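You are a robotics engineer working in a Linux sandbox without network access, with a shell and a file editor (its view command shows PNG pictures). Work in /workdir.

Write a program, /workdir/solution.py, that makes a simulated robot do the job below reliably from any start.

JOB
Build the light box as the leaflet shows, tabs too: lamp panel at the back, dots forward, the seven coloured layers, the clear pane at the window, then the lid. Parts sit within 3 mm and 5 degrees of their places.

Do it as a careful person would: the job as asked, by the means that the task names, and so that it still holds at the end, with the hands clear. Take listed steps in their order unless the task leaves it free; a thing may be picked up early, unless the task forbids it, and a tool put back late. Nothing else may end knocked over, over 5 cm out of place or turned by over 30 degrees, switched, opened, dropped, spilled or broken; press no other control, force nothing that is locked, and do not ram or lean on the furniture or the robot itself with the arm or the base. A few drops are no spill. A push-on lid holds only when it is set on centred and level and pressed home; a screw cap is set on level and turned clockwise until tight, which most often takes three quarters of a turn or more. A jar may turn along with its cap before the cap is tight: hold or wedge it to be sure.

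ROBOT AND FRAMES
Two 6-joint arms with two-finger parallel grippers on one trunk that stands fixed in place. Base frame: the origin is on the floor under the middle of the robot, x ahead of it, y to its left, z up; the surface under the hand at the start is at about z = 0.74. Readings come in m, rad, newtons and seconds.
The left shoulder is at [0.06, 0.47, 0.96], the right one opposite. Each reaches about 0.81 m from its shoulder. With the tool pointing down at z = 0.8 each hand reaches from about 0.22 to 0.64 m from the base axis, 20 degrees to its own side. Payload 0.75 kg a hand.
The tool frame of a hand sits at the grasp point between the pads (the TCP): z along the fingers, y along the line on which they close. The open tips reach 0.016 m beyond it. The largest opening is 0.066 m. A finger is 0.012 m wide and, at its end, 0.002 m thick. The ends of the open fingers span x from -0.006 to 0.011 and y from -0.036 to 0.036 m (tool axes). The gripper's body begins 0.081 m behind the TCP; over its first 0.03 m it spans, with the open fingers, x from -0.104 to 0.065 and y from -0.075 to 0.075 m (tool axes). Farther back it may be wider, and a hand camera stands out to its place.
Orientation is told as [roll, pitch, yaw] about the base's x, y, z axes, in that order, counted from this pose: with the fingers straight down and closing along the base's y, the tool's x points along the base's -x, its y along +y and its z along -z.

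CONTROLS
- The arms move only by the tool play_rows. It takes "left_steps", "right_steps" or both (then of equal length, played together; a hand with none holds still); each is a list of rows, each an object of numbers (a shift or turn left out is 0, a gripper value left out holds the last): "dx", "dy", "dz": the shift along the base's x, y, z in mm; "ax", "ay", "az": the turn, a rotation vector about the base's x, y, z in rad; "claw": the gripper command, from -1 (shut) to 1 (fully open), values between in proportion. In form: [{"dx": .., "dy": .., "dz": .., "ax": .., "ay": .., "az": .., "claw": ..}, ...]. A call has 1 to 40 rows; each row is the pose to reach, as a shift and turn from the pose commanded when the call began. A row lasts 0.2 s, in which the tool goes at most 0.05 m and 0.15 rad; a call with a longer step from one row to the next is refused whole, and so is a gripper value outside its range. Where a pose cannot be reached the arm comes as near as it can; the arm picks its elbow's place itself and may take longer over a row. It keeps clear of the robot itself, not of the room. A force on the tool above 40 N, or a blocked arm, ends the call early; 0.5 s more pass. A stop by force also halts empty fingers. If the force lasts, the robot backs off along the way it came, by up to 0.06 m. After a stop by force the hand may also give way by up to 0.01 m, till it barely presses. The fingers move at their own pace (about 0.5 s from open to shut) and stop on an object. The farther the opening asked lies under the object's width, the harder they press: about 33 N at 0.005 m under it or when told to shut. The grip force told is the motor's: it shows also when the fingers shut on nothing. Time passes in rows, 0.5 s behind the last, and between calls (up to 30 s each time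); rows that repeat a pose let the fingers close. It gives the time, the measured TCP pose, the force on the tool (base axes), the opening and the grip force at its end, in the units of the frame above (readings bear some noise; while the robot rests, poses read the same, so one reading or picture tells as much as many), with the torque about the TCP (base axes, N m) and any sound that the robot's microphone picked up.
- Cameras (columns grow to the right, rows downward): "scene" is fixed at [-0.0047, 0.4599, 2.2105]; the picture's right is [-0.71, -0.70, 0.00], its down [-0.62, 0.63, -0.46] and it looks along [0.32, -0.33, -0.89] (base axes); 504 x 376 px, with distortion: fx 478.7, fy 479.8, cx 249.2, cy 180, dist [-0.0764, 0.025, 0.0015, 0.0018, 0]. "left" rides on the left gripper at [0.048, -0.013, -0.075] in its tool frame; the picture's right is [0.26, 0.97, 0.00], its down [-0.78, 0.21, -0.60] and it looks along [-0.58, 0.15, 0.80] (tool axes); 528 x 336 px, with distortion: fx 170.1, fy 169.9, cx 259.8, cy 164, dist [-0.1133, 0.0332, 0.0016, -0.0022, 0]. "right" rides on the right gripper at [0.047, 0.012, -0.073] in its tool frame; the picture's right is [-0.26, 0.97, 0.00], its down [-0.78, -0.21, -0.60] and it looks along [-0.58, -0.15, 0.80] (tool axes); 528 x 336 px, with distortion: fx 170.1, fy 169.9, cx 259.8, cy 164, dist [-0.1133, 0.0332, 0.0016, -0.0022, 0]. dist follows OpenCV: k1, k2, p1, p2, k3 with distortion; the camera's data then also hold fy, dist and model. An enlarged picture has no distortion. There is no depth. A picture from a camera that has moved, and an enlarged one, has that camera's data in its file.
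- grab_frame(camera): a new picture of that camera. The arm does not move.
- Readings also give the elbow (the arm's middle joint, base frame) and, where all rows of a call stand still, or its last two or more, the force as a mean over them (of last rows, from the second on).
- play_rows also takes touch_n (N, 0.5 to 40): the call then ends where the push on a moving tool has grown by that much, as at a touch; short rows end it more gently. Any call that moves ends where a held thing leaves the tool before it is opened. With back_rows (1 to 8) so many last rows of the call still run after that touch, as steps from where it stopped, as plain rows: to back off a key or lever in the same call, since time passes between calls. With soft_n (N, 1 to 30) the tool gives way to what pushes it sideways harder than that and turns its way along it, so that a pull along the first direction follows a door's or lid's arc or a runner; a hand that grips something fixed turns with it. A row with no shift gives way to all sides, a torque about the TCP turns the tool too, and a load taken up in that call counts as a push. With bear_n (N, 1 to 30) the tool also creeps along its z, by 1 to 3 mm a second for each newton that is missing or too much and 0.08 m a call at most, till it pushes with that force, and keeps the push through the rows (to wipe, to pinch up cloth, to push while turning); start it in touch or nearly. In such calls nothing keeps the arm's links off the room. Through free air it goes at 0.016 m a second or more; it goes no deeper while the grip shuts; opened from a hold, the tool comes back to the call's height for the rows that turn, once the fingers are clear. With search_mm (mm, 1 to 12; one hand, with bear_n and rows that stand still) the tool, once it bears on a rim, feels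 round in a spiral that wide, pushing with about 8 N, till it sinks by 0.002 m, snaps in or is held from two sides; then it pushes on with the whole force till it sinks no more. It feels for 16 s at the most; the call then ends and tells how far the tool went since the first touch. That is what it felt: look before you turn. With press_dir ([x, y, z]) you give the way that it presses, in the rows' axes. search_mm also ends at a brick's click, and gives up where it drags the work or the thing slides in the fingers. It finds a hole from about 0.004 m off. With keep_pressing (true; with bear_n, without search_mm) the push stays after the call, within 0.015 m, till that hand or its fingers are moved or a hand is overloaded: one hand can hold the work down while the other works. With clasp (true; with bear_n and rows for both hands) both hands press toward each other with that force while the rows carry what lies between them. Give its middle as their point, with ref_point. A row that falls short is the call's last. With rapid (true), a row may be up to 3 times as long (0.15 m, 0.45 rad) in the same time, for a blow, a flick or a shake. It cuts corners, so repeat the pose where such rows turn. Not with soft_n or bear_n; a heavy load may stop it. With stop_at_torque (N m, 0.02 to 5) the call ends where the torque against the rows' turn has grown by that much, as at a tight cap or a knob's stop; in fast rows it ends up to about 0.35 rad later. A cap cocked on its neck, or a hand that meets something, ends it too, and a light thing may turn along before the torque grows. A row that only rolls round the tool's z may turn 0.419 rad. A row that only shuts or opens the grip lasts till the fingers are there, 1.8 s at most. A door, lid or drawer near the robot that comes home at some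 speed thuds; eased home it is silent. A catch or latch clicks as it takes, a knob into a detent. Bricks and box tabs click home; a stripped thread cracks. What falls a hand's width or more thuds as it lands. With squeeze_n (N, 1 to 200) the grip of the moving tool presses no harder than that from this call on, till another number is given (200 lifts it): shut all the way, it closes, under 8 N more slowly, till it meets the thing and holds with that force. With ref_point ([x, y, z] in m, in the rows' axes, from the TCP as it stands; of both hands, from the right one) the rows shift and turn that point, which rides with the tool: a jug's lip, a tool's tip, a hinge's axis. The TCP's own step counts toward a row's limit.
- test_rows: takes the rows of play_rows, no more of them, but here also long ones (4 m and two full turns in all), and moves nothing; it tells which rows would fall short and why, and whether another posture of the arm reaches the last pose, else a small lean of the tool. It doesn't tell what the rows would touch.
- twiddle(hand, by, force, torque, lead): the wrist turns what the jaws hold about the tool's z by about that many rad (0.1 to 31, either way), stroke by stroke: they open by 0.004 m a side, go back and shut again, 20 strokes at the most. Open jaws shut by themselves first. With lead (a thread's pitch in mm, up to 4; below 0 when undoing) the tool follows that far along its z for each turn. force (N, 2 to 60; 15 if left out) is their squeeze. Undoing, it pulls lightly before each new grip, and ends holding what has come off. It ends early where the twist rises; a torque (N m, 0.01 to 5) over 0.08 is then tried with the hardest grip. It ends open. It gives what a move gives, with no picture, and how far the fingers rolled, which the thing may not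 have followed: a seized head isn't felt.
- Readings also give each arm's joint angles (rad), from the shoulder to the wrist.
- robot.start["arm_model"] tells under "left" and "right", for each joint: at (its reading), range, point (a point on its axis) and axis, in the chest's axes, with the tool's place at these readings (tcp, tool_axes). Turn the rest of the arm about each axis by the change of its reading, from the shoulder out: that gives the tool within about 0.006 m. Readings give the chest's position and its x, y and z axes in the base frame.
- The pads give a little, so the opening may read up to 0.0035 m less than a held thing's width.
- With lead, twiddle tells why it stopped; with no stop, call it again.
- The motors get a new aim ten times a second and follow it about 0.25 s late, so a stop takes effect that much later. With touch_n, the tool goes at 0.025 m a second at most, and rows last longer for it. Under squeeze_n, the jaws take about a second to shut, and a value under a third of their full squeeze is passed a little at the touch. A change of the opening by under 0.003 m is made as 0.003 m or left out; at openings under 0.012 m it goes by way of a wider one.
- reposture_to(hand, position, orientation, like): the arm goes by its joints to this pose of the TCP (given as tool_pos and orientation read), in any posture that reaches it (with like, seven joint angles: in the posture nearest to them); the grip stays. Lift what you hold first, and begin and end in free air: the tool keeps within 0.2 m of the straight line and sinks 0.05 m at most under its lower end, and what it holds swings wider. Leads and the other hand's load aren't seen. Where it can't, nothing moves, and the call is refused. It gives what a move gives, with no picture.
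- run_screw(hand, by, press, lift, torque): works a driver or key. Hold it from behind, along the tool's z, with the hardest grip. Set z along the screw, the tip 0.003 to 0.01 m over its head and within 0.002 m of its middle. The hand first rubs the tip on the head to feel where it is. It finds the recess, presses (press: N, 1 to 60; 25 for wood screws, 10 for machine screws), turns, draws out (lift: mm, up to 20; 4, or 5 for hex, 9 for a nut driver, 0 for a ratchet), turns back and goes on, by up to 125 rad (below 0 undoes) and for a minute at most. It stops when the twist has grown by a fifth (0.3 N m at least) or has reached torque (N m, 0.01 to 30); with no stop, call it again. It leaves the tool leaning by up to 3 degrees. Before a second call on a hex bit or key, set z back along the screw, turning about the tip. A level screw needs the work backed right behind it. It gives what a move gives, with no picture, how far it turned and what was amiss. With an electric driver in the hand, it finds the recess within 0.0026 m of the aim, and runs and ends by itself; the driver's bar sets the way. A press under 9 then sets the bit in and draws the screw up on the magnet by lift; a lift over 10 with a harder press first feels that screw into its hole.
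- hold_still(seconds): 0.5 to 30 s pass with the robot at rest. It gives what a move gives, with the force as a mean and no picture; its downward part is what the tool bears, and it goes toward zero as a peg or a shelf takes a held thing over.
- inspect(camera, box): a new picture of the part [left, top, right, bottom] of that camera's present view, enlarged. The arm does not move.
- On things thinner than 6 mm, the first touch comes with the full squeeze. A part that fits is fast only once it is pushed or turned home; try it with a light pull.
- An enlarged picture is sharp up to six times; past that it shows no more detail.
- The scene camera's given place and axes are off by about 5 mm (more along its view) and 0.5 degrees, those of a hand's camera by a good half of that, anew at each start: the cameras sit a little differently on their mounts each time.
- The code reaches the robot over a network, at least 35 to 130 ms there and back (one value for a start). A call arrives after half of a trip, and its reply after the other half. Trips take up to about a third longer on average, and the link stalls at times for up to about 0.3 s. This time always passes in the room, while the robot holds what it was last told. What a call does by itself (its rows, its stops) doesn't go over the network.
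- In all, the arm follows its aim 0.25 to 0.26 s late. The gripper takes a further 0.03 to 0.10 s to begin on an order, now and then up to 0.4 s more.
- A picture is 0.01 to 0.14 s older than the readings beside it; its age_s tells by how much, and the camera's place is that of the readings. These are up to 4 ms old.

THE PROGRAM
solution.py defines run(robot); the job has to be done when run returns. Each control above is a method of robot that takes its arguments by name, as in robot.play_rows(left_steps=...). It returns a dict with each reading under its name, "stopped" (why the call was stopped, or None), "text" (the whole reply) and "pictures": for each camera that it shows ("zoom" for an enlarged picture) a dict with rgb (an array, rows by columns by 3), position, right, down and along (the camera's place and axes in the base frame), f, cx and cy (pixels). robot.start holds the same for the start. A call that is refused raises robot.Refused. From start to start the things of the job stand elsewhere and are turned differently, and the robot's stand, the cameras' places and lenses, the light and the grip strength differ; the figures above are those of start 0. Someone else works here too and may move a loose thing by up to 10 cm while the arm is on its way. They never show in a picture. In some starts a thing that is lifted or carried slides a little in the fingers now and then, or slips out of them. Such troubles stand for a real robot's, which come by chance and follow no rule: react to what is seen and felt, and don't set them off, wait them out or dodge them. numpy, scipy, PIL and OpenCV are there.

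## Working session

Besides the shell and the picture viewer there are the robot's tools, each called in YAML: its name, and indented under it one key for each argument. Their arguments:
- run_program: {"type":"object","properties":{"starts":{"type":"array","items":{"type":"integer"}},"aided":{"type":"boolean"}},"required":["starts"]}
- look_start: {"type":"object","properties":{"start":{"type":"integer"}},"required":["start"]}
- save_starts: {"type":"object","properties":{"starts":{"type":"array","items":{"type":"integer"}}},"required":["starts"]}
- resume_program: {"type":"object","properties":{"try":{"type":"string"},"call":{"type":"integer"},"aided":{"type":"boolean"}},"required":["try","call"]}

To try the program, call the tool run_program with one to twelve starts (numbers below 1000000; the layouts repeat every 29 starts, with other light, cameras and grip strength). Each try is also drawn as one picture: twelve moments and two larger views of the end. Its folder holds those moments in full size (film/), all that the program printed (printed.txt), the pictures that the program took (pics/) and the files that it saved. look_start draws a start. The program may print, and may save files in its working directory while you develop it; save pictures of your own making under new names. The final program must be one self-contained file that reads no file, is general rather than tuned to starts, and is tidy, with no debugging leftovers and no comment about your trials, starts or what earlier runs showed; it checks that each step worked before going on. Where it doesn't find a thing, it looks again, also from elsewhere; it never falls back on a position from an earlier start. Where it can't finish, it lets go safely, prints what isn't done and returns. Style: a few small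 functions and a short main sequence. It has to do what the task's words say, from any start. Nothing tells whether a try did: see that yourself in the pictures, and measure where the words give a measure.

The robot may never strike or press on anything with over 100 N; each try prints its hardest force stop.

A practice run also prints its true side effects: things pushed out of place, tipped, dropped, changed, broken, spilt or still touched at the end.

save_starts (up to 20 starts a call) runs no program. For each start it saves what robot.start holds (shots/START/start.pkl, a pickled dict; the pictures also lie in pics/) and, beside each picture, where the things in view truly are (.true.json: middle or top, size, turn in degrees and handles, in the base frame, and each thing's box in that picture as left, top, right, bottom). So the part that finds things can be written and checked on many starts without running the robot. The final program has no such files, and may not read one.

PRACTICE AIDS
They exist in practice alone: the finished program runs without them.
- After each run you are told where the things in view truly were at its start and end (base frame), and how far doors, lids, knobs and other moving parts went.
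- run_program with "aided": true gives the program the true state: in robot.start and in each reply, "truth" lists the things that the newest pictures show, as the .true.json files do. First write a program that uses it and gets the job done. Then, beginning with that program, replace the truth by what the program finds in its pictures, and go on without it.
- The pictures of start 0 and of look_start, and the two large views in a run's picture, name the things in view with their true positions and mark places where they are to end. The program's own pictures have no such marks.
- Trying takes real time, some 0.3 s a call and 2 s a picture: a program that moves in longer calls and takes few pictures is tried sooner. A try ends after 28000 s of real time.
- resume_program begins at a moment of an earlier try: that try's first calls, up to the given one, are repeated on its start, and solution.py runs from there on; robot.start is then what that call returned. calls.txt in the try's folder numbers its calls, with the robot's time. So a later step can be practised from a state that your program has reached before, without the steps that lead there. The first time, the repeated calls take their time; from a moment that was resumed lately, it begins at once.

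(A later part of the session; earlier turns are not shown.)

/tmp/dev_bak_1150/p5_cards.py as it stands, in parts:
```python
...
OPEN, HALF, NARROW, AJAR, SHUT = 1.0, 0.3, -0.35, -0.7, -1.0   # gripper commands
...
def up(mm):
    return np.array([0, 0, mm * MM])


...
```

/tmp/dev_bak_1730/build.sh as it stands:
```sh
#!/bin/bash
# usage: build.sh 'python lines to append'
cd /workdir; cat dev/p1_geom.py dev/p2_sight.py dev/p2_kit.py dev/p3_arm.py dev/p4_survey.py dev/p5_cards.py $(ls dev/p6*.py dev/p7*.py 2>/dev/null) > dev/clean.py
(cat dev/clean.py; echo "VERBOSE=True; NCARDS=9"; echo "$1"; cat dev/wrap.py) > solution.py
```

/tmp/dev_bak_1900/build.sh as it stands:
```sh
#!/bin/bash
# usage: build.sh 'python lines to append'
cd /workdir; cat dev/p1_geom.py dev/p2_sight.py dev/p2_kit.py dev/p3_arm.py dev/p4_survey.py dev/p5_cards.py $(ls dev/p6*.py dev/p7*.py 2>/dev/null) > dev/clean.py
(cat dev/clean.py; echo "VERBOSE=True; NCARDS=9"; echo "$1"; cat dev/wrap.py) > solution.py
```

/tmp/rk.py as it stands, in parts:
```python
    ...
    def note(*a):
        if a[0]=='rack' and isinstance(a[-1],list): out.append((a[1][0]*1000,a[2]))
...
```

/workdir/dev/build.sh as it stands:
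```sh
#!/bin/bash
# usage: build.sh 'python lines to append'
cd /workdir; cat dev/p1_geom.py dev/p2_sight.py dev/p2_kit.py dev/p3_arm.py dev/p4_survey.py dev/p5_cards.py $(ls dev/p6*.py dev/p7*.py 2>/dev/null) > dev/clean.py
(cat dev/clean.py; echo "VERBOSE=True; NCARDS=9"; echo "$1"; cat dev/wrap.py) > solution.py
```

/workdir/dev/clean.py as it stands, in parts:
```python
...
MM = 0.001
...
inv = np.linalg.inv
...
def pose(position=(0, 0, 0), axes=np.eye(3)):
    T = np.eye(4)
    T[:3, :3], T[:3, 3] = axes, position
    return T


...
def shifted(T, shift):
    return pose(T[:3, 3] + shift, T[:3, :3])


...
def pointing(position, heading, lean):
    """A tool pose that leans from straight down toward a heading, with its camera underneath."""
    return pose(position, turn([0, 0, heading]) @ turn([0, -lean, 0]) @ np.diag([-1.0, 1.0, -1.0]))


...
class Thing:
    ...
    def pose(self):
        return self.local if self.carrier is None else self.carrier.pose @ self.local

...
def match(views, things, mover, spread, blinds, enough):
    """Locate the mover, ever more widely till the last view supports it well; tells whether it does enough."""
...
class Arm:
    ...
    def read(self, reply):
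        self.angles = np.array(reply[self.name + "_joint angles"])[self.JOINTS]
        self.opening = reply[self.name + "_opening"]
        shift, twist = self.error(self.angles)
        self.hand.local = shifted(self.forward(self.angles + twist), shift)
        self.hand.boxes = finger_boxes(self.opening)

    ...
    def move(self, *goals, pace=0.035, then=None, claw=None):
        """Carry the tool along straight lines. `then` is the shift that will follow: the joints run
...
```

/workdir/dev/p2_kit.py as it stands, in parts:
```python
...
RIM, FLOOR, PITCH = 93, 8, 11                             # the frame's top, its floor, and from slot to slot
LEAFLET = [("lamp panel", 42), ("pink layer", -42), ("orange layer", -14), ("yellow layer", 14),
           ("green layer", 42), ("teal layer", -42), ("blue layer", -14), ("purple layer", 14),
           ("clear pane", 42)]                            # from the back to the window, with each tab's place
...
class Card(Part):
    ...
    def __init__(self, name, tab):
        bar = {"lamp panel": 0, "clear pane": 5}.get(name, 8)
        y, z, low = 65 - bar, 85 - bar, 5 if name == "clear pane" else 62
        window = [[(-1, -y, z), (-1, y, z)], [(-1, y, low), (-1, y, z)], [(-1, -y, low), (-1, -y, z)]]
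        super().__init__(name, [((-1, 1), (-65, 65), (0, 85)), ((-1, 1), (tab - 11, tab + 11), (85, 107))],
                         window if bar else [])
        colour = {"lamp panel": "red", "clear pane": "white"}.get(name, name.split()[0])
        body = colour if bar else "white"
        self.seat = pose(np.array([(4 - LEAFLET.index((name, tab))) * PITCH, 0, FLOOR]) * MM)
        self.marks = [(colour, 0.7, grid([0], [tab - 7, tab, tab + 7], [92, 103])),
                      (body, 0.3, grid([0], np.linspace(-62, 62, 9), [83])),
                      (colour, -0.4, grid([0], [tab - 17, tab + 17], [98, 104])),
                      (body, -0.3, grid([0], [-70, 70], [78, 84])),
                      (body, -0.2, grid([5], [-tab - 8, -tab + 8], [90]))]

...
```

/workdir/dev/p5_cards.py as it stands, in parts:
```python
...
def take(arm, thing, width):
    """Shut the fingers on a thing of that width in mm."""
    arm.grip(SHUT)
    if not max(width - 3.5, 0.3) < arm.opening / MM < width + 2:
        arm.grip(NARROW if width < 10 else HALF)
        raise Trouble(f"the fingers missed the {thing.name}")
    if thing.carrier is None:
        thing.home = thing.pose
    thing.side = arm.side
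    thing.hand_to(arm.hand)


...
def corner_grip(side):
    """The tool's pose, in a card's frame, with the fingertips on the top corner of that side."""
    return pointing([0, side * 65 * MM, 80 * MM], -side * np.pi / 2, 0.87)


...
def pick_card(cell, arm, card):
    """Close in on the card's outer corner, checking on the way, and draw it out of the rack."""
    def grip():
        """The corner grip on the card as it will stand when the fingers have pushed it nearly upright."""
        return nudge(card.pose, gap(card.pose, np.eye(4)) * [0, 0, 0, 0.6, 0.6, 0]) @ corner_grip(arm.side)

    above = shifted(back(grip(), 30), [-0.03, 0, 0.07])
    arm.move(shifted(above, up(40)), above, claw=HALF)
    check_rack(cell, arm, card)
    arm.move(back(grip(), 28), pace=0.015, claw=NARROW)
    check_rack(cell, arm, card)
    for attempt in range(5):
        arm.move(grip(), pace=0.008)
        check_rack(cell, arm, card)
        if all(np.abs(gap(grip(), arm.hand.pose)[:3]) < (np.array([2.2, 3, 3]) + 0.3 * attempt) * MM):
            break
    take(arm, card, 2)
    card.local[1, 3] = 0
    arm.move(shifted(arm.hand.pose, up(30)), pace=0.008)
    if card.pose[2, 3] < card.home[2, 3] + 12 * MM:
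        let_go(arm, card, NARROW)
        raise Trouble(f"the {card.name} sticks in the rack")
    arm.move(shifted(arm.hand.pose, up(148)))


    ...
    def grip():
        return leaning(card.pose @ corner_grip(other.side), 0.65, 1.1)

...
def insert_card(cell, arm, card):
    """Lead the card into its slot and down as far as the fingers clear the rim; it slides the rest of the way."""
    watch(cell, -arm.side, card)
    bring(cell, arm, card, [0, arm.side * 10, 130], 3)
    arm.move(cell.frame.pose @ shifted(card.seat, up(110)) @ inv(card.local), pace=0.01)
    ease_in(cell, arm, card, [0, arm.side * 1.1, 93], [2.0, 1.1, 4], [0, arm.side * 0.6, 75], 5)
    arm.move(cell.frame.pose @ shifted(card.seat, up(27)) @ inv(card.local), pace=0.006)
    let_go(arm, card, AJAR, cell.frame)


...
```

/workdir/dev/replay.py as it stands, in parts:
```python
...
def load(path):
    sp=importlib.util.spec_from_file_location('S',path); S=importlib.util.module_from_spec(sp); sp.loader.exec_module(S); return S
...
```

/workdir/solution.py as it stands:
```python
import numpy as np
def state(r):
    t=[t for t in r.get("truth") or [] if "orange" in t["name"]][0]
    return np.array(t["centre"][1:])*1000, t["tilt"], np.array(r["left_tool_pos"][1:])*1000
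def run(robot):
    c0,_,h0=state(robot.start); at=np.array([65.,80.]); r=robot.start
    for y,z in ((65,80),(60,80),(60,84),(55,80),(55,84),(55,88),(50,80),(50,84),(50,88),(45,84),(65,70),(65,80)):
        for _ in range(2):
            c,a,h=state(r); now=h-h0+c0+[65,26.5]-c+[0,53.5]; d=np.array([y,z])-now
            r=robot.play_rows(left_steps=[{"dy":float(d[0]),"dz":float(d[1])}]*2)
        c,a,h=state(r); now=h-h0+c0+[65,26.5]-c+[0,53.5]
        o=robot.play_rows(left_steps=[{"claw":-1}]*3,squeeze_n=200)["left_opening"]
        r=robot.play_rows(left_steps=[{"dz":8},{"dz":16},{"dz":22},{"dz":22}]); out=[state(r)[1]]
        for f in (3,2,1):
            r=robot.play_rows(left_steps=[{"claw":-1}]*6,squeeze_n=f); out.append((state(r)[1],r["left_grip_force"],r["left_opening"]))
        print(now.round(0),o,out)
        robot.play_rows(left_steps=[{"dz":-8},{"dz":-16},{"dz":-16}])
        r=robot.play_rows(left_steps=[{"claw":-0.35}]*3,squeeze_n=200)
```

```bash
cd /workdir; rm -rf /tmp/dev_bak_1930; cp -r dev /tmp/dev_bak_1930; python - <<'E'
p='dev/p5_cards.py'; s=open(p).read()
s=s.replace("pointing([0, side * 65 * MM, 80 * MM], -side * np.pi / 2, 0.87)","pointing([0, side * 55 * MM, 81 * MM], -side * np.pi / 2, 0.87)")
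old="""    arm.move(cell.frame.pose @ shifted(card.seat, up(27)) @ inv(card.local), pace=0.006)
"""
new="""    beside_tab = cell.done and cell.done[-1].tab * arm.side > 30
    arm.move(cell.frame.pose @ shifted(card.seat, up(41 if beside_tab else 27)) @ inv(card.local), pace=0.006)
"""
assert old in s; s=s.replace(old,new)
s=s.replace("    arm.grip(SHUT)\n","    arm.grip(SHUT)\n    note('take', thing.name[:5], arm.opening * 1000)\n")
open(p,'w').write(s)
p='dev/p2_kit.py'; s=open(p).read()
s=s.replace("        self.seat = pose(np.array([(4 - LEAFLET.index((name, tab))) * PITCH, 0, FLOOR]) * MM)","        self.tab, self.seat = tab, pose(np.array([(4 - LEAFLET.index((name, tab))) * PITCH, 0, FLOOR]) * MM)")
open(p,'w').write(s)
E
dev/build.sh "VERBOSE=False"
```

```text
(no output)
```

run_program:
  starts: [306,24,116,213,214]
  aided: true

```text
start 306: the program ran to its end; ended at 460 s after 354 calls; force stops 0; side effects: none; picture: runs/056_start306/film.png
truly, at the start (base frame, m): clear pane middle [0.432, -0.175, 0.801], turned -90.0 degrees; purple landscape layer middle [0.492, 0.235, 0.801], turned -90.0 degrees; blue landscape layer middle [0.465, -0.175, 0.801], turned -90.0 degrees; teal landscape layer middle [0.452, 0.235, 0.801], turned -90.0 degrees; green landscape layer middle [0.502, -0.175, 0.801], turned -90.0 degrees; yellow landscape layer middle [0.572, 0.235, 0.801], turned -90.0 degrees; orange landscape layer middle [0.532, 0.235, 0.801], turned -90.0 degrees; pink landscape layer middle [0.537, -0.175, 0.801], turned -90.0 degrees; white lamp panel middle [0.612, 0.235, 0.801], turned -90.0 degrees; wooden light box lid middle [0.667, -0.171, 0.776], turned -63.0 degrees; white light box frame middle [0.495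, 0.03, 0.794], turned -90.0 degrees; slate project board middle [0.565, 0.03, 0.755], turned -90.0 degrees; teal box lid flap middle [0.6, 0.914, 0.741], turned to 0.0 degrees (shut 90.0, open 0.0)
truly, at the end (base frame, m): clear pane middle [0.451, 0.03, 0.809], turned -90.0 degrees; purple landscape layer middle [0.462, 0.03, 0.809], turned -90.0 degrees; teal landscape layer middle [0.484, 0.03, 0.809], turned -90.0 degrees; yellow landscape layer middle [0.506, 0.03, 0.809], turned -90.0 degrees; orange landscape layer middle [0.517, 0.03, 0.809], turned -90.0 degrees; wooden light box lid middle [0.495, 0.03, 0.861], turned -90.0 degrees
truly, parts that move: teal box lid flap turns from 90 (shut) to 0 (open) degrees: 0 at the start, 0 to 0 on the way, 0 at the end
The light box is built.
cpu 44 t 460.0 calls 354 pics 146

start 24: the program ran to its end; ended at 510 s after 406 calls; force stops 0; side effects: none; picture: runs/056_start24/film.png
truly, at the start (base frame, m): clear pane middle [0.432, -0.175, 0.801], turned -90.0 degrees; purple landscape layer middle [0.492, 0.235, 0.801], turned -90.0 degrees; blue landscape layer middle [0.465, -0.175, 0.801], turned -90.0 degrees; teal landscape layer middle [0.452, 0.235, 0.801], turned -90.0 degrees; green landscape layer middle [0.502, -0.175, 0.801], turned -90.0 degrees; yellow landscape layer middle [0.572, 0.235, 0.801], turned -90.0 degrees; orange landscape layer middle [0.532, 0.235, 0.801], turned -90.0 degrees; pink landscape layer middle [0.537, -0.175, 0.801], turned -90.0 degrees; white lamp panel middle [0.612, 0.235, 0.801], turned -90.0 degrees; wooden light box lid middle [0.665, -0.161, 0.776], turned 123.0 degrees; white light box frame middle [0.495, 0.03, 0.794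], turned -90.0 degrees; teal box lid flap middle [0.6, 0.914, 0.741], turned to 0.0 degrees (shut 90.0, open 0.0); slate project board middle [0.565, 0.03, 0.755], turned -90.0 degrees
truly, at the end (base frame, m): clear pane middle [0.451, 0.03, 0.809], turned -90.0 degrees; purple landscape layer middle [0.462, 0.031, 0.809], turned -90.0 degrees; teal landscape layer middle [0.484, 0.031, 0.809], turned -90.0 degrees; wooden light box lid middle [0.495, 0.03, 0.861], turned 89.0 degrees
truly, parts that move: teal box lid flap turns from 90 (shut) to 0 (open) degrees: 0 at the start, 0 to 0 on the way, 0 at the end
The light box is built.
cpu 54 t 509.9 calls 406 pics 181

start 116: the program ran to its end; ended at 495 s after 383 calls; force stops 0; side effects: none; picture: runs/056_start116/film.png
truly, at the start (base frame, m): clear pane middle [0.432, -0.175, 0.801], turned -90.0 degrees; purple landscape layer middle [0.492, 0.235, 0.801], turned -90.0 degrees; blue landscape layer middle [0.465, -0.175, 0.801], turned -90.0 degrees; teal landscape layer middle [0.452, 0.235, 0.801], turned -90.0 degrees; green landscape layer middle [0.502, -0.175, 0.801], turned -90.0 degrees; yellow landscape layer middle [0.572, 0.235, 0.801], turned -90.0 degrees; orange landscape layer middle [0.532, 0.235, 0.801], turned -90.0 degrees; pink landscape layer middle [0.537, -0.175, 0.801], turned -90.0 degrees; white lamp panel middle [0.612, 0.235, 0.801], turned -90.0 degrees; wooden light box lid middle [0.66, -0.15, 0.776], turned 75.0 degrees; white light box frame middle [0.495, 0.03, 0.794], turned -90.0 degrees
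truly, at the end (base frame, m): clear pane middle [0.45, 0.029, 0.809], turned -90.0 degrees; purple landscape layer middle [0.462, 0.03, 0.809], turned -90.0 degrees; teal landscape layer middle [0.484, 0.03, 0.809], turned -90.0 degrees; orange landscape layer middle [0.517, 0.03, 0.809], turned -90.0 degrees; wooden light box lid middle [0.494, 0.029, 0.861], turned 90.0 degrees
The light box is built.
cpu 49 t 494.9 calls 383 pics 158

start 213: the program ran to its end; ended at 536 s after 397 calls; force stops 0; side effects: none; picture: runs/056_start213/film.png
truly, at the start (base frame, m): clear pane middle [0.432, -0.175, 0.801], turned -90.0 degrees; purple landscape layer middle [0.492, 0.235, 0.801], turned -90.0 degrees; blue landscape layer middle [0.465, -0.175, 0.801], turned -90.0 degrees; teal landscape layer middle [0.452, 0.235, 0.801], turned -90.0 degrees; green landscape layer middle [0.502, -0.175, 0.801], turned -90.0 degrees; yellow landscape layer middle [0.572, 0.235, 0.801], turned -90.0 degrees; orange landscape layer middle [0.532, 0.235, 0.801], turned -90.0 degrees; pink landscape layer middle [0.537, -0.175, 0.801], turned -90.0 degrees; white lamp panel middle [0.612, 0.235, 0.801], turned -90.0 degrees; wooden light box lid middle [0.663, -0.155, 0.776], turned -144.0 degrees; white light box frame middle [0.495, 0.03, 0.794], turned -90.0 degrees; slate project board middle [0.565, 0.03, 0.755], turned -90.0 degrees; teal box lid flap middle [0.6, 0.914, 0.741], turned to 0.0 degrees (shut 90.0, open 0.0)
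truly, at the end (base frame, m): clear pane middle [0.451, 0.029, 0.809], turned -90.0 degrees; purple landscape layer middle [0.462, 0.03, 0.809], turned -90.0 degrees; teal landscape layer middle [0.483, 0.03, 0.809], turned -90.0 degrees; wooden light box lid middle [0.495, 0.03, 0.861], turned -90.0 degrees
truly, parts that move: teal box lid flap turns from 90 (shut) to 0 (open) degrees: 0 at the start, 0 to 0 on the way, 0 at the end
Trouble: the fingers missed the pink layer
The light box is built.
cpu 52 t 536.0 calls 397 pics 169

start 214: the program ran to its end; ended at 478 s after 354 calls; force stops 0; side effects: none; picture: runs/056_start214/film.png
truly, at the start (base frame, m): clear pane middle [0.432, -0.175, 0.801], turned -90.0 degrees; purple landscape layer middle [0.492, 0.235, 0.801], turned -90.0 degrees; blue landscape layer middle [0.465, -0.175, 0.801], turned -90.0 degrees; teal landscape layer middle [0.452, 0.235, 0.801], turned -90.0 degrees; green landscape layer middle [0.502, -0.175, 0.801], turned -90.0 degrees; yellow landscape layer middle [0.572, 0.235, 0.801], turned -90.0 degrees; orange landscape layer middle [0.532, 0.235, 0.801], turned -90.0 degrees; pink landscape layer middle [0.537, -0.175, 0.801], turned -90.0 degrees; white lamp panel middle [0.612, 0.235, 0.801], turned -90.0 degrees; wooden light box lid middle [0.66, -0.16, 0.776], turned 137.0 degrees; white light box frame middle [0.495, 0.03, 0.794], turned -90.0 degrees; teal box lid flap middle [0.6, 0.914, 0.741], turned to 0.0 degrees (shut 90.0, open 0.0); teal box right lid wing middle [0.501, 1.005, 0.741], turned to 0.0 degrees (shut 90.0, open 0.0)
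truly, at the end (base frame, m): clear pane middle [0.451, 0.03, 0.809], turned -90.0 degrees; purple landscape layer middle [0.462, 0.03, 0.809], turned -90.0 degrees; teal landscape layer middle [0.484, 0.03, 0.809], turned -90.0 degrees; orange landscape layer middle [0.517, 0.03, 0.809], turned -90.0 degrees; wooden light box lid middle [0.494, 0.029, 0.861], turned 90.0 degrees
truly, parts that move: teal box lid flap turns from 90 (shut) to 0 (open) degrees: 0 at the start, 0 to 0 on the way, 0 at the end; teal box right lid wing turns from 90 (shut) to 0 (open) degrees: 0 at the start, 0 to 0 on the way, 0 at the end
The light box is built.
cpu 44 t 478.1 calls 354 pics 147
```

```bash
cd /workdir; for s in 306 24 116 213 214; do echo == $s; grep "take" runs/056_start$s/notes.txt | awk '{printf "%s ", $NF}'; echo; grep "\] grip \|TROUB" runs/056_start$s/notes.txt | python -c "
import sys,re,numpy as np
for l in sys.stdin:
    m=re.match(r'\[(\d+)\] grip (\w+) +(True|False) \[([^\]]*)\]',l)
    if m: v=np.array(m[4].split(),float); print(m[2][:2],v[[0,2,4]].round(0).astype(int),end='; ')
    else: print(l.strip(),end='; ')
print()"; done; python dev/events.py 056 | cut -c1-200
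```

```text
== 306
1.0 0.8 0.8 0.8 0.8 0.8 0.8 0.8 1.0 20.5 
la [ 0 -3  9]; pi [ 3 -2 -7]; or [ 1 -1  8]; ye [ 2 -3 -5]; gr [ 0 -3 91]; te [ 0 -2  7]; bl [ 1 -2 -9]; pu [ 2 -2  6]; cl [ 1 -2 -9]; 
== 24
0.8 0.8 0.8 0.8 0.8 0.8 0.8 0.8 0.8 20.8 
la [-1 -1  6]; pi [  2  -1 -14]; or [ 1  1 -1]; ye [ 0  0 60]; gr [ 3 -1 -5]; te [1 0 3]; bl [ 0 -1 -9]; pu [ 1 -2 -5]; cl [-1 -2 -6]; 
== 116
1.0 0.7 0.7 0.7 1.2 0.7 1.2 0.7 0.7 1.0 20.6 
la [-2 -1  2]; pi [ 2  0 -2]; or [0 0 4]; ye [  3   3 222]; gr [0 0 5]; te [-3  1 -5]; bl [ 1 -3 -2]; pu [-1 -2  2]; cl [  2  -4 -10]; 
== 213
0.8 0.0 0.6 0.6 0.6 0.6 1.0 0.6 0.6 0.8 20.6 
la [ 0 -3  8]; [59] TROUBLE the fingers missed the pink layer; pi [ 2 -2  4]; or [0 1 8]; ye [ 1  0 -5]; gr [ 2 -1 -6]; te [-1  2  5]; bl [ 0 -2 -8]; pu [ 1 -2 -2]; cl [ -2  -2 -11]; 
== 214
1.0 0.7 0.7 0.7 0.7 0.7 0.7 0.7 0.7 20.5 
la [ 2 -2  4]; pi [ 2 -2 -8]; or [ 1 -2 -3]; ye [ 1  0 61]; gr [ 1 -2 -3]; te [ 0 -1  0]; bl [ 0 -2 68]; pu [ 1 -1  2]; cl [ 1 -2 -8]; 
056_start116 yello@115 move1 t+2 d1 tilt9
056_start214 lid@335 move2 t+11 d9 tilt2
```

```bash
cd /workdir; python - <<'E'
import pickle,glob,numpy as np
for d in sorted(glob.glob('runs/04[0-6]*')+glob.glob('runs/056*')):
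    s=int(d.split('start')[1])
    if s%29 not in (2,18,22) and '056' not in d: continue
    st,C=pickle.load(open(d+'/log.pkl','rb')); out=[]
    for h in ('left','right'):
        v=[(c[2][h+'_joint angles'][3],i+1,c[2][h+'_tool_pos'],c[2][h+'_opening']) for i,c in enumerate(C) if c[0]=='play_rows' and h+'_steps' in c[1] and c[2][h+'_opening']<0.012]
        m=min(v); out.append(f"{h} {m[0]:.2f}@{m[1]} {np.round(m[2],3)}")
    print(d[5:],*out)
E
grep -n "rack" runs/056_start213/notes.txt | sed -n 6,10p | cut -c1-90
```

```text
040_start205 left 0.63@410 [ 0.475 -0.002  0.984] right 1.24@220 [ 0.479 -0.131  1.001]
040_start221 left 0.56@428 [ 0.472 -0.012  0.993] right 1.28@242 [ 0.478 -0.128  1.003]
041_start221 left 0.80@26 [0.536 0.043 1.013] right 1.16@45 [ 0.548 -0.15   0.983]
041_start225 left 0.69@29 [0.541 0.04  1.002] right 1.23@48 [ 0.531 -0.142  0.948]
041_start234 left 0.63@30 [0.539 0.002 0.965] right 1.26@128 [ 0.476 -0.104  0.999]
043_start250 left 0.65@50 [0.538 0.001 0.968] right 1.23@99 [ 0.537 -0.141  1.023]
044_start221 left 0.80@26 [0.537 0.044 1.012] right 1.15@46 [ 0.549 -0.149  0.982]
044_start254 left 0.66@26 [0.538 0.037 1.007] right 1.21@46 [ 0.532 -0.147  0.946]
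046_start196 left 0.50@24 [0.613 0.195 0.997] right 1.29@70 [ 0.524 -0.179  0.992]
046_start205 left 0.62@23 [0.612 0.197 0.985] right 1.29@71 [ 0.539 -0.144  0.96 ]
056_start116 left 0.63@23 [0.614 0.29  0.987] right 0.85@65 [ 0.526 -0.021  0.937]
056_start213 left 0.69@24 [0.614 0.29  1.013] right 0.93@93 [ 0.532 -0.026  0.953]
056_start214 left 0.79@24 [0.615 0.289 1.01 ] right 0.97@63 [ 0.526 -0.021  0.942]
056_start24 left 0.79@24 [0.611 0.29  1.009] right 0.89@91 [ 0.531 -0.028  0.935]
056_start306 left 0.83@23 [0.612 0.286 0.998] right 0.90@65 [ 0.536 -0.031  0.956]
38:[53] rack [-26.5 -25.3  92.5   7.6  17.   10.4] 0.86 0.79
39:[55] rack [  1.9 -20.3  19.9  -5.3   4.    5.8] 0.77 0.85
40:[57] rack [-1.8  1.6 -1.9 -5.8  0.1  4.6] 0.76 0.87
64:[75]   poor rack 1 [12.   1.5  0.1 -0.   0.   0.7] 0.57
65:[75] rack [447.2 235.7 748.   -0.   -0.    3.7] 0.76 [0.92, 0.94, 0.81, 0.95]
```

```bash
cd /workdir; python - <<'E'
p='dev/p5_cards.py'; s=open(p).read()
s=s.replace("pointing([0, side * 55 * MM, 81 * MM], -side * np.pi / 2, 0.87)","pointing([0, side * 56 * MM, 83 * MM], -side * np.pi / 2, 0.87)")
s=s.replace("up(41 if beside_tab else 27)","up(40 if beside_tab else 25)")
old="    arm.move(shifted(arm.hand.pose, up(148)))\n"
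assert old in s; s=s.replace(old,"    arm.move(shifted(arm.hand.pose, [-0.012, 0, 0.145]))\n")
s=s.replace('"""The tool\'s pose, in a card\'s frame, with the fingertips on the top corner of that side."""','"""The tool\'s pose, in a card\'s frame, with the pads on the top bar near the corner of that side."""')
s=s.replace('"""Lead the card into its slot and down as far as the fingers clear the rim; it slides the rest of the way."""','"""Lead the card into its slot as far as the fingers clear the rim and the tabs; it slides the rest of the way."""')
open(p,'w').write(s)
E
dev/build.sh "VERBOSE=False"
```

```text
(no output)
```

run_program:
  starts: [164,208,212,196,205,234,213,116]
  aided: true

```text
start 164: the program ran to its end; ended at 516 s after 374 calls; force stops 0; side effects: none; picture: runs/057_start164/film.png
truly, at the start (base frame, m): clear pane middle [0.432, -0.175, 0.801], turned -90.0 degrees; purple landscape layer middle [0.492, 0.235, 0.801], turned -90.0 degrees; blue landscape layer middle [0.465, -0.175, 0.801], turned -90.0 degrees; teal landscape layer middle [0.452, 0.235, 0.801], turned -90.0 degrees; green landscape layer middle [0.502, -0.175, 0.801], turned -90.0 degrees; yellow landscape layer middle [0.572, 0.235, 0.801], turned -90.0 degrees; orange landscape layer middle [0.532, 0.235, 0.801], turned -90.0 degrees; pink landscape layer middle [0.537, -0.175, 0.801], turned -90.0 degrees; white lamp panel middle [0.612, 0.235, 0.801], turned -90.0 degrees; wooden light box lid middle [0.701, -0.173, 0.776], turned -92.0 degrees; white light box frame middle [0.495, 0.03, 0.794], turned -90.0 degrees; slate project board middle [0.565, 0.03, 0.755], turned -90.0 degrees
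truly, at the end (base frame, m): clear pane middle [0.451, 0.03, 0.809], turned -90.0 degrees; purple landscape layer middle [0.462, 0.031, 0.809], turned -90.0 degrees; blue landscape layer middle [0.473, 0.03, 0.809], turned -90.0 degrees; teal landscape layer middle [0.484, 0.03, 0.809], turned -90.0 degrees; green landscape layer middle [0.495, 0.03, 0.809], turned -90.0 degrees; yellow landscape layer middle [0.507, 0.03, 0.809], turned -90.0 degrees; orange landscape layer middle [0.517, 0.03, 0.809], turned -90.0 degrees; pink landscape layer middle [0.527, 0.03, 0.809], turned -90.0 degrees; white lamp panel middle [0.539, 0.031, 0.809], turned -90.0 degrees; wooden light box lid middle [0.495, 0.031, 0.861], turned -90.0 degrees
The light box is built.
cpu 54 t 516.0 calls 374 pics 161

start 208: the program ran to its end; ended at 510 s after 420 calls; force stops 0; side effects: none; picture: runs/057_start208/film.png
truly, at the start (base frame, m): clear pane middle [0.432, -0.175, 0.801], turned -90.0 degrees; purple landscape layer middle [0.492, 0.235, 0.801], turned -90.0 degrees; blue landscape layer middle [0.465, -0.175, 0.801], turned -90.0 degrees; teal landscape layer middle [0.452, 0.235, 0.801], turned -90.0 degrees; green landscape layer middle [0.502, -0.175, 0.801], turned -90.0 degrees; yellow landscape layer middle [0.572, 0.235, 0.801], turned -90.0 degrees; orange landscape layer middle [0.532, 0.235, 0.801], turned -90.0 degrees; pink landscape layer middle [0.537, -0.175, 0.801], turned -90.0 degrees; white lamp panel middle [0.612, 0.235, 0.801], turned -90.0 degrees; wooden light box lid middle [0.665, -0.102, 0.776], turned 34.0 degrees; white light box frame middle [0.495, 0.03, 0.794], turned -90.0 degrees; slate project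 board middle [0.565, 0.03, 0.755], turned -90.0 degrees
truly, at the end (base frame, m): clear pane middle [0.43, -0.175, 0.801], turned -90.0 degrees; purple landscape layer middle [0.489, 0.235, 0.801], turned -90.0 degrees; blue landscape layer middle [0.465, -0.175, 0.801], turned -90.0 degrees; teal landscape layer middle [0.484, 0.031, 0.852], turned -90.0 degrees; green landscape layer middle [0.495, 0.03, 0.809], turned -90.0 degrees; yellow landscape layer middle [0.505, 0.03, 0.809], turned -90.0 degrees; orange landscape layer middle [0.517, 0.03, 0.809], turned -90.0 degrees; pink landscape layer middle [0.527, 0.03, 0.809], turned -90.0 degrees; white lamp panel middle [0.539, 0.029, 0.809], turned -90.0 degrees; wooden light box lid middle [0.665, -0.102, 0.776], turned 34.0 degrees
Trouble: the teal layer does not sit in its place
Trouble: the teal layer does not sit in its place
Trouble: the teal layer does not sit in its place
Trouble: the teal layer does not sit in its place
Trouble: the teal layer does not sit in its place
Trouble: the teal layer does not sit in its place
Trouble: the teal layer does not sit in its place
Trouble: the teal layer does not sit in its place
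Trouble: the teal layer does not sit in its place
Trouble: the teal layer does not sit in its place
Not in place: teal layer, blue layer, purple layer, clear pane, lid
cpu 65 t 509.5 calls 420 pics 188

start 212: the program ran to its end; ended at 511 s after 374 calls; force stops 0; side effects: none; picture: runs/057_start212/film.png
truly, at the start (base frame, m): clear pane middle [0.432, -0.175, 0.801], turned -90.0 degrees; purple landscape layer middle [0.492, 0.235, 0.801], turned -90.0 degrees; blue landscape layer middle [0.465, -0.175, 0.801], turned -90.0 degrees; teal landscape layer middle [0.452, 0.235, 0.801], turned -90.0 degrees; green landscape layer middle [0.502, -0.175, 0.801], turned -90.0 degrees; yellow landscape layer middle [0.572, 0.235, 0.801], turned -90.0 degrees; orange landscape layer middle [0.532, 0.235, 0.801], turned -90.0 degrees; pink landscape layer middle [0.537, -0.175, 0.801], turned -90.0 degrees; white lamp panel middle [0.612, 0.235, 0.801], turned -90.0 degrees; wooden light box lid middle [0.623, -0.169, 0.776], turned -81.0 degrees; white light box frame middle [0.495, 0.03, 0.794], turned -90.0 degrees; slate project board middle [0.565, 0.03, 0.755], turned -90.0 degrees
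truly, at the end (base frame, m): clear pane middle [0.451, 0.03, 0.809], turned -90.0 degrees; purple landscape layer middle [0.462, 0.03, 0.809], turned -90.0 degrees; blue landscape layer middle [0.473, 0.03, 0.809], turned -90.0 degrees; teal landscape layer middle [0.484, 0.031, 0.809], turned -90.0 degrees; yellow landscape layer middle [0.506, 0.03, 0.809], turned -90.0 degrees; orange landscape layer middle [0.517, 0.03, 0.809], turned -90.0 degrees; white lamp panel middle [0.539, 0.031, 0.809], turned -90.0 degrees; wooden light box lid middle [0.495, 0.03, 0.861], turned -90.0 degrees
The light box is built.
cpu 53 t 510.9 calls 374 pics 160

start 196: the program ran to its end; ended at 566 s after 425 calls; force stops 0; side effects: none; picture: runs/057_start196/film.png
truly, at the start (base frame, m): clear pane middle [0.432, -0.275, 0.801], turned -90.0 degrees; purple landscape layer middle [0.492, 0.135, 0.801], turned -90.0 degrees; blue landscape layer middle [0.465, -0.275, 0.801], turned -90.0 degrees; teal landscape layer middle [0.452, 0.135, 0.801], turned -90.0 degrees; green landscape layer middle [0.502, -0.275, 0.801], turned -90.0 degrees; yellow landscape layer middle [0.572, 0.135, 0.801], turned -90.0 degrees; orange landscape layer middle [0.532, 0.135, 0.801], turned -90.0 degrees; pink landscape layer middle [0.537, -0.275, 0.801], turned -90.0 degrees; white lamp panel middle [0.612, 0.135, 0.801], turned -90.0 degrees; wooden light box lid middle [0.648, -0.235, 0.776], turned -80.0 degrees; teal box lid flap middle [0.6, 0.814, 0.741], turned to 0.0 degrees (shut 90.0, open 0.0); white light box frame middle [0.495, -0.07, 0.794], turned -90.0 degrees; teal box lid middle [0.6, 0.908, 0.741], turned to 0.0 degrees (shut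 90.0, open 0.0); teal box right back ear middle [0.491, 1.008, 0.741], turned to 0.0 degrees (shut 90.0, open 0.0)
truly, at the end (base frame, m): clear pane middle [0.451, -0.07, 0.809], turned -90.0 degrees; purple landscape layer middle [0.462, -0.07, 0.809], turned -90.0 degrees; blue landscape layer middle [0.473, -0.07, 0.809], turned -90.0 degrees; teal landscape layer middle [0.484, -0.07, 0.809], turned -90.0 degrees; orange landscape layer middle [0.517, -0.069, 0.809], turned -90.0 degrees; wooden light box lid middle [0.495, -0.069, 0.861], turned -90.0 degrees
truly, parts that move: teal box lid flap turns from 90 (shut) to 0 (open) degrees: 0 at the start, 0 to 0 on the way, 0 at the end; teal box lid turns from 90 (shut) to 0 (open) degrees: 0 at the start, 0 to 0 on the way, 0 at the end; teal box right back ear turns from 90 (shut) to 0 (open) degrees: 0 at the start, 0 to 0 on the way, 0 at the end
The light box is built.
cpu 71 t 566.0 calls 425 pics 194

start 205: the program ran to its end; ended at 514 s after 404 calls; force stops 0; side effects: none; picture: runs/057_start205/film.png
truly, at the start (base frame, m): clear pane middle [0.432, -0.275, 0.801], turned -90.0 degrees; purple landscape layer middle [0.492, 0.135, 0.801], turned -90.0 degrees; blue landscape layer middle [0.465, -0.275, 0.801], turned -90.0 degrees; teal landscape layer middle [0.452, 0.135, 0.801], turned -90.0 degrees; green landscape layer middle [0.502, -0.275, 0.801], turned -90.0 degrees; yellow landscape layer middle [0.572, 0.135, 0.801], turned -90.0 degrees; orange landscape layer middle [0.532, 0.135, 0.801], turned -90.0 degrees; pink landscape layer middle [0.537, -0.275, 0.801], turned -90.0 degrees; white lamp panel middle [0.612, 0.135, 0.801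], turned -90.0 degrees; wooden light box lid middle [0.662, -0.195, 0.776], turned -99.0 degrees; white light box frame middle [0.495, -0.07, 0.794], turned -90.0 degrees; teal box lid flap middle [0.6, 0.814, 0.741], turned to 0.0 degrees (shut 90.0, open 0.0); teal box right lid wing middle [0.501, 0.905, 0.741], turned to 0.0 degrees (shut 90.0, open 0.0); slate project board middle [0.565, -0.07, 0.755], turned -90.0 degrees; teal box lid middle [0.6, 0.908, 0.741], turned to 0.0 degrees (shut 90.0, open 0.0)
truly, at the end (base frame, m): clear pane middle [0.451, -0.07, 0.809], turned -90.0 degrees; purple landscape layer middle [0.462, -0.07, 0.809], turned -90.0 degrees; teal landscape layer middle [0.484, -0.07, 0.809], turned -90.0 degrees; orange landscape layer middle [0.517, -0.07, 0.809], turned -90.0 degrees; wooden light box lid middle [0.496, -0.071, 0.861], turned -90.0 degrees
truly, parts that move: teal box lid flap turns from 90 (shut) to 0 (open) degrees: 0 at the start, 0 to 0 on the way, 0 at the end; teal box right lid wing turns from 90 (shut) to 0 (open) degrees: 0 at the start, 0 to 0 on the way, 0 at the end; teal box lid turns from 90 (shut) to 0 (open) degrees: 0 at the start, 0 to 0 on the way, 0 at the end
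The light box is built.
cpu 61 t 513.9 calls 404 pics 178

start 234: the program ran to its end; ended at 472 s after 355 calls; force stops 0; side effects: none; picture: runs/057_start234/film.png
truly, at the start (base frame, m): clear pane middle [0.432, -0.275, 0.801], turned -90.0 degrees; purple landscape layer middle [0.492, 0.135, 0.801], turned -90.0 degrees; blue landscape layer middle [0.465, -0.275, 0.801], turned -90.0 degrees; teal landscape layer middle [0.452, 0.135, 0.801], turned -90.0 degrees; green landscape layer middle [0.502, -0.275, 0.801], turned -90.0 degrees; yellow landscape layer middle [0.572, 0.135, 0.801], turned -90.0 degrees; orange landscape layer middle [0.532, 0.135, 0.801], turned -90.0 degrees; pink landscape layer middle [0.537, -0.275, 0.801], turned -90.0 degrees; white lamp panel middle [0.612, 0.135, 0.801], turned -90.0 degrees; wooden light box lid middle [0.662, -0.195, 0.776], turned -99.0 degrees; white light box frame middle [0.495, -0.07, 0.794], turned -90.0 degrees; slate project board middle [0.565, -0.07, 0.755], turned -90.0 degrees; teal box lid flap middle [0.6, 0.814, 0.741], turned to 0.0 degrees (shut 90.0, open 0.0); teal box right lid wing middle [0.501, 0.905, 0.741], turned to 0.0 degrees (shut 90.0, open 0.0); teal box lid middle [0.6, 0.908, 0.741], turned to 0.0 degrees (shut 90.0, open 0.0)
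truly, at the end (base frame, m): clear pane middle [0.451, -0.07, 0.809], turned -90.0 degrees; purple landscape layer middle [0.462, -0.07, 0.809], turned -90.0 degrees; teal landscape layer middle [0.484, -0.07, 0.809], turned -90.0 degrees; orange landscape layer middle [0.517, -0.07, 0.809], turned -90.0 degrees; wooden light box lid middle [0.495, -0.071, 0.861], turned -90.0 degrees
truly, parts that move: teal box lid flap turns from 90 (shut) to 0 (open) degrees: 0 at the start, 0 to 0 on the way, 0 at the end; teal box right lid wing turns from 90 (shut) to 0 (open) degrees: 0 at the start, 0 to 0 on the way, 0 at the end; teal box lid turns from 90 (shut) to 0 (open) degrees: 0 at the start, 0 to 0 on the way, 0 at the end
The light box is built.
cpu 50 t 471.7 calls 355 pics 147

start 213: the program ran to its end; ended at 540 s after 408 calls; force stops 0; side effects: none; picture: runs/057_start213/film.png
truly, at the start (base frame, m): clear pane middle [0.432, -0.175, 0.801], turned -90.0 degrees; purple landscape layer middle [0.492, 0.235, 0.801], turned -90.0 degrees; blue landscape layer middle [0.465, -0.175, 0.801], turned -90.0 degrees; teal landscape layer middle [0.452, 0.235, 0.801], turned -90.0 degrees; green landscape layer middle [0.502, -0.175, 0.801], turned -90.0 degrees; yellow landscape layer middle [0.572, 0.235, 0.801], turned -90.0 degrees; orange landscape layer middle [0.532, 0.235, 0.801], turned -90.0 degrees; pink landscape layer middle [0.537, -0.175, 0.801], turned -90.0 degrees; white lamp panel middle [0.612, 0.235, 0.801], turned -90.0 degrees; wooden light box lid middle [0.663, -0.155, 0.776], turned -144.0 degrees; white light box frame middle [0.495, 0.03, 0.794], turned -90.0 degrees; slate project board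 middle [0.565, 0.03, 0.755], turned -90.0 degrees; teal box lid flap middle [0.6, 0.914, 0.741], turned to 0.0 degrees (shut 90.0, open 0.0)
truly, at the end (base frame, m): clear pane middle [0.451, 0.03, 0.809], turned -90.0 degrees; purple landscape layer middle [0.462, 0.03, 0.809], turned -90.0 degrees; teal landscape layer middle [0.484, 0.03, 0.809], turned -90.0 degrees; wooden light box lid middle [0.495, 0.029, 0.861], turned -90.0 degrees
truly, parts that move: teal box lid flap turns from 90 (shut) to 0 (open) degrees: 0 at the start, 0 to 0 on the way, 0 at the end
The light box is built.
cpu 60 t 539.9 calls 408 pics 183

start 116: the program ran to its end; ended at 484 s after 362 calls; force stops 0; side effects: none; picture: runs/057_start116/film.png
truly, at the start (base frame, m): clear pane middle [0.432, -0.175, 0.801], turned -90.0 degrees; purple landscape layer middle [0.492, 0.235, 0.801], turned -90.0 degrees; blue landscape layer middle [0.465, -0.175, 0.801], turned -90.0 degrees; teal landscape layer middle [0.452, 0.235, 0.801], turned -90.0 degrees; green landscape layer middle [0.502, -0.175, 0.801], turned -90.0 degrees; yellow landscape layer middle [0.572, 0.235, 0.801], turned -90.0 degrees; orange landscape layer middle [0.532, 0.235, 0.801], turned -90.0 degrees; pink landscape layer middle [0.537, -0.175, 0.801], turned -90.0 degrees; white lamp panel middle [0.612, 0.235, 0.801], turned -90.0 degrees; wooden light box lid middle [0.66, -0.15, 0.776], turned 75.0 degrees; white light box frame middle [0.495, 0.03, 0.794], turned -90.0 degrees
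truly, at the end (base frame, m): clear pane middle [0.451, 0.03, 0.809], turned -90.0 degrees; purple landscape layer middle [0.463, 0.03, 0.809], turned -90.0 degrees; teal landscape layer middle [0.484, 0.031, 0.809], turned -90.0 degrees; orange landscape layer middle [0.517, 0.03, 0.809], turned -90.0 degrees; wooden light box lid middle [0.495, 0.03, 0.861], turned 90.0 degrees
The light box is built.
cpu 51 t 484.4 calls 362 pics 147
```

```bash
cd /workdir; ls; ls dev; wc -l solution.py /tmp/final_1930.py; diff -rq dev /tmp/dev_bak_1930 | head -20; cat runs/057_start208/notes.txt | tail -60
```

```text
dev
pics
runs
shots
solution.py
start0
__pycache__
base.py
bias.py
build.sh
clean.py
collect.py
dbg.py
dims.py
events.py
final.sh
fing.py
geo.py
joints.py
kin.py
mock.py
old_solution.py
p1_geom.py
p2_kit.py
p2_sight.py
p3_arm.py
p4_survey.py
p5_cards.py
p6_lid.py
p7_main.py
pics.py
replay.py
sheet.py
slides.py
sumry.py
truth.py
vis0.py
wrap.py
  1209 solution.py
  1146 /tmp/final_1930.py
  2355 total
Files dev/clean.py and /tmp/dev_bak_1930/clean.py differ
Files dev/p2_kit.py and /tmp/dev_bak_1930/p2_kit.py differ
Files dev/p5_cards.py and /tmp/dev_bak_1930/p5_cards.py differ
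[353] seated True [  0.2  -0.3  42.1 -23.4   1.5   2.6] 0.95 [ 0.4  0.4 43.7]
[353] TROUBLE the teal layer does not sit in its place
[357] calib left [-0. -0.  0.] 0.98
[360] calib right [-0. -0.  0.] 1.0
[361] find frame 1.05/0.83 0.92/0.36 0.85/0.37
[361]   at [499.4  29.6 748.7  -0.1  -1.   -1. ]
[362] frame scene [499.   29.7 748.    0.    0.   -1.4] 0.88
[368] find clear pane 0.99/0.86 0.69/0.24 0.68/0.16
[368]   at [ 430.3 -176.6  748.    -1.5   32.1   -0.8]
[368] find purple layer 0.94/0.88 0.47/0.33 0.36/0.30
[368]   at [493.2 235.6 748.    0.4   3.   -0.4]
[368] find blue layer 0.93/1.00 0.46/0.82 0.38/0.29
[368]   at [ 468.4 -176.4  748.1   -0.4   -1.2   -1.7]
[368] rack [452.3 235.7 748.3   0.   -0.   -2.3] 0.83 [0.88]
[368] rack [ 431.6 -176.4  747.7    0.     0.    -3.2] 0.84 [1.0, 0.89]
[370] seated True [ 0.2  0.   6.8 -2.8 -2.   0.5] 0.63 [0.2 0.  7. ]
[374]   poor teal layer 1 [ 0.2  0.1  6.9 -4.7 -1.1  0.3] 0.52
[374]   poor teal layer 1 [ 0.2 -0.   7.  -5.  -2.9  0.6] 0.49
[374] seated True [  0.4  -0.5  42.  -27.    0.3   1.3] 1.0 [ 0.5  0.5 43.8]
[374] TROUBLE the teal layer does not sit in its place
[378] calib left [0. 0. 0.] 0.98
[381] calib right [-0.  0.  0.] 1.0
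[383] find frame 0.98/0.87 0.95/0.41 0.95/0.38
[383]   at [474.    9.9 749.  -63.9  53.4  12.7]
[384] frame left [498.1  38.6 748.   -0.    0.  -12.8] 0.84
[390] find clear pane 0.56/1.00 0.67/0.68 0.64/0.24
[390]   at [ 401.1   -2.   748.     0.  -257.2  -12.9]
[390] find purple layer 0.93/0.79 0.34/0.44 0.37/0.28
[390]   at [495.  244.1 748.    0.5   2.5 -10.3]
[390] find blue layer 0.64/0.97 0.47/0.50 0.55/0.39
[390]   at [ 466.7 -167.2  748.     0.   -15.8   -9.4]
[390] rack [454.  244.4 748.4   0.   -0.  -10.4] 0.85 [0.79]
[390] rack [ 428.5 -166.7  747.7   -0.     0.   -13.5] 0.8 [0.97, 1.0]
[392]   poor teal layer 1 [ 0.3 -0.   6.9 -3.3 -2.8  0.6] 0.6
[392]   poor teal layer 1 [ 0.4 -0.1  6.9 -5.1 -5.7  1.1] 0.6
[392] seated True [  0.9  -0.2   6.9  -6.4 -11.8   2.1] 0.64 [1.  0.2 7.3]
[396]   poor teal layer 1 [ 0.2  0.   7.2 -4.2 -0.8  0.3] 0.51
[396]   poor teal layer 1 [ 0.2 -0.   7.1 -4.5 -2.6  0.5] 0.52
[396] seated True [  0.3  -0.6  41.9 -28.8   3.5   3.3] 0.95 [ 0.5  0.7 43.7]
[396] TROUBLE the teal layer does not sit in its place
[400] calib left [-0. -0. -0.] 0.98
[403] calib right [-0.  0.  0.] 1.0
[404] find frame 1.05/0.83 0.92/0.36 0.85/0.37
[404]   at [499.5  29.6 748.5   0.1  -0.6  -0.3]
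[405] frame scene [499.   29.8 748.   -0.   -0.   -1.4] 0.88
[411] find clear pane 0.97/0.77 0.70/0.25 0.75/0.18
[411]   at [ 433.8 -176.   748.1    0.9   -6.5   -2. ]
[411] find purple layer 0.92/0.92 0.36/0.46 0.52/0.18
[411]   at [493.6 235.8 748.1   0.6   2.4  -0.5]
[411] find blue layer 0.95/1.00 0.40/0.93 0.47/0.58
[411]   at [ 468.1 -176.6  748.1   -0.2    3.9   -1.2]
[411] rack [452.5 235.9 748.5   0.   -0.   -1.9] 0.86 [0.92]
[411] rack [ 431.7 -176.4  747.8    0.     0.    -4.2] 0.79 [1.0, 0.77]
[413]   poor teal layer 1 [-0.  -0.3 -3.4 10.6 -0.5 -0.4] 0.35
[413]   poor teal layer 1 [ 0.3 -0.4  6.7  6.  -1.5  0.3] 0.52
[413] seated True [  0.2  -0.5  42.  -28.4   2.    2.1] 0.98 [ 0.3  0.5 43.9]
[417]   poor teal layer 1 [-0.  -0.  -1.6 -0.7 -0.1  0.2] 0.4
[417]   poor teal layer 1 [ 0.2 -0.1  6.9 -4.2 -1.9  0.6] 0.58
[417] seated True [  0.3  -0.5  41.9 -26.3   3.5   2.2] 0.97 [ 0.5  0.5 43.6]
[417] TROUBLE the teal layer does not sit in its place
```

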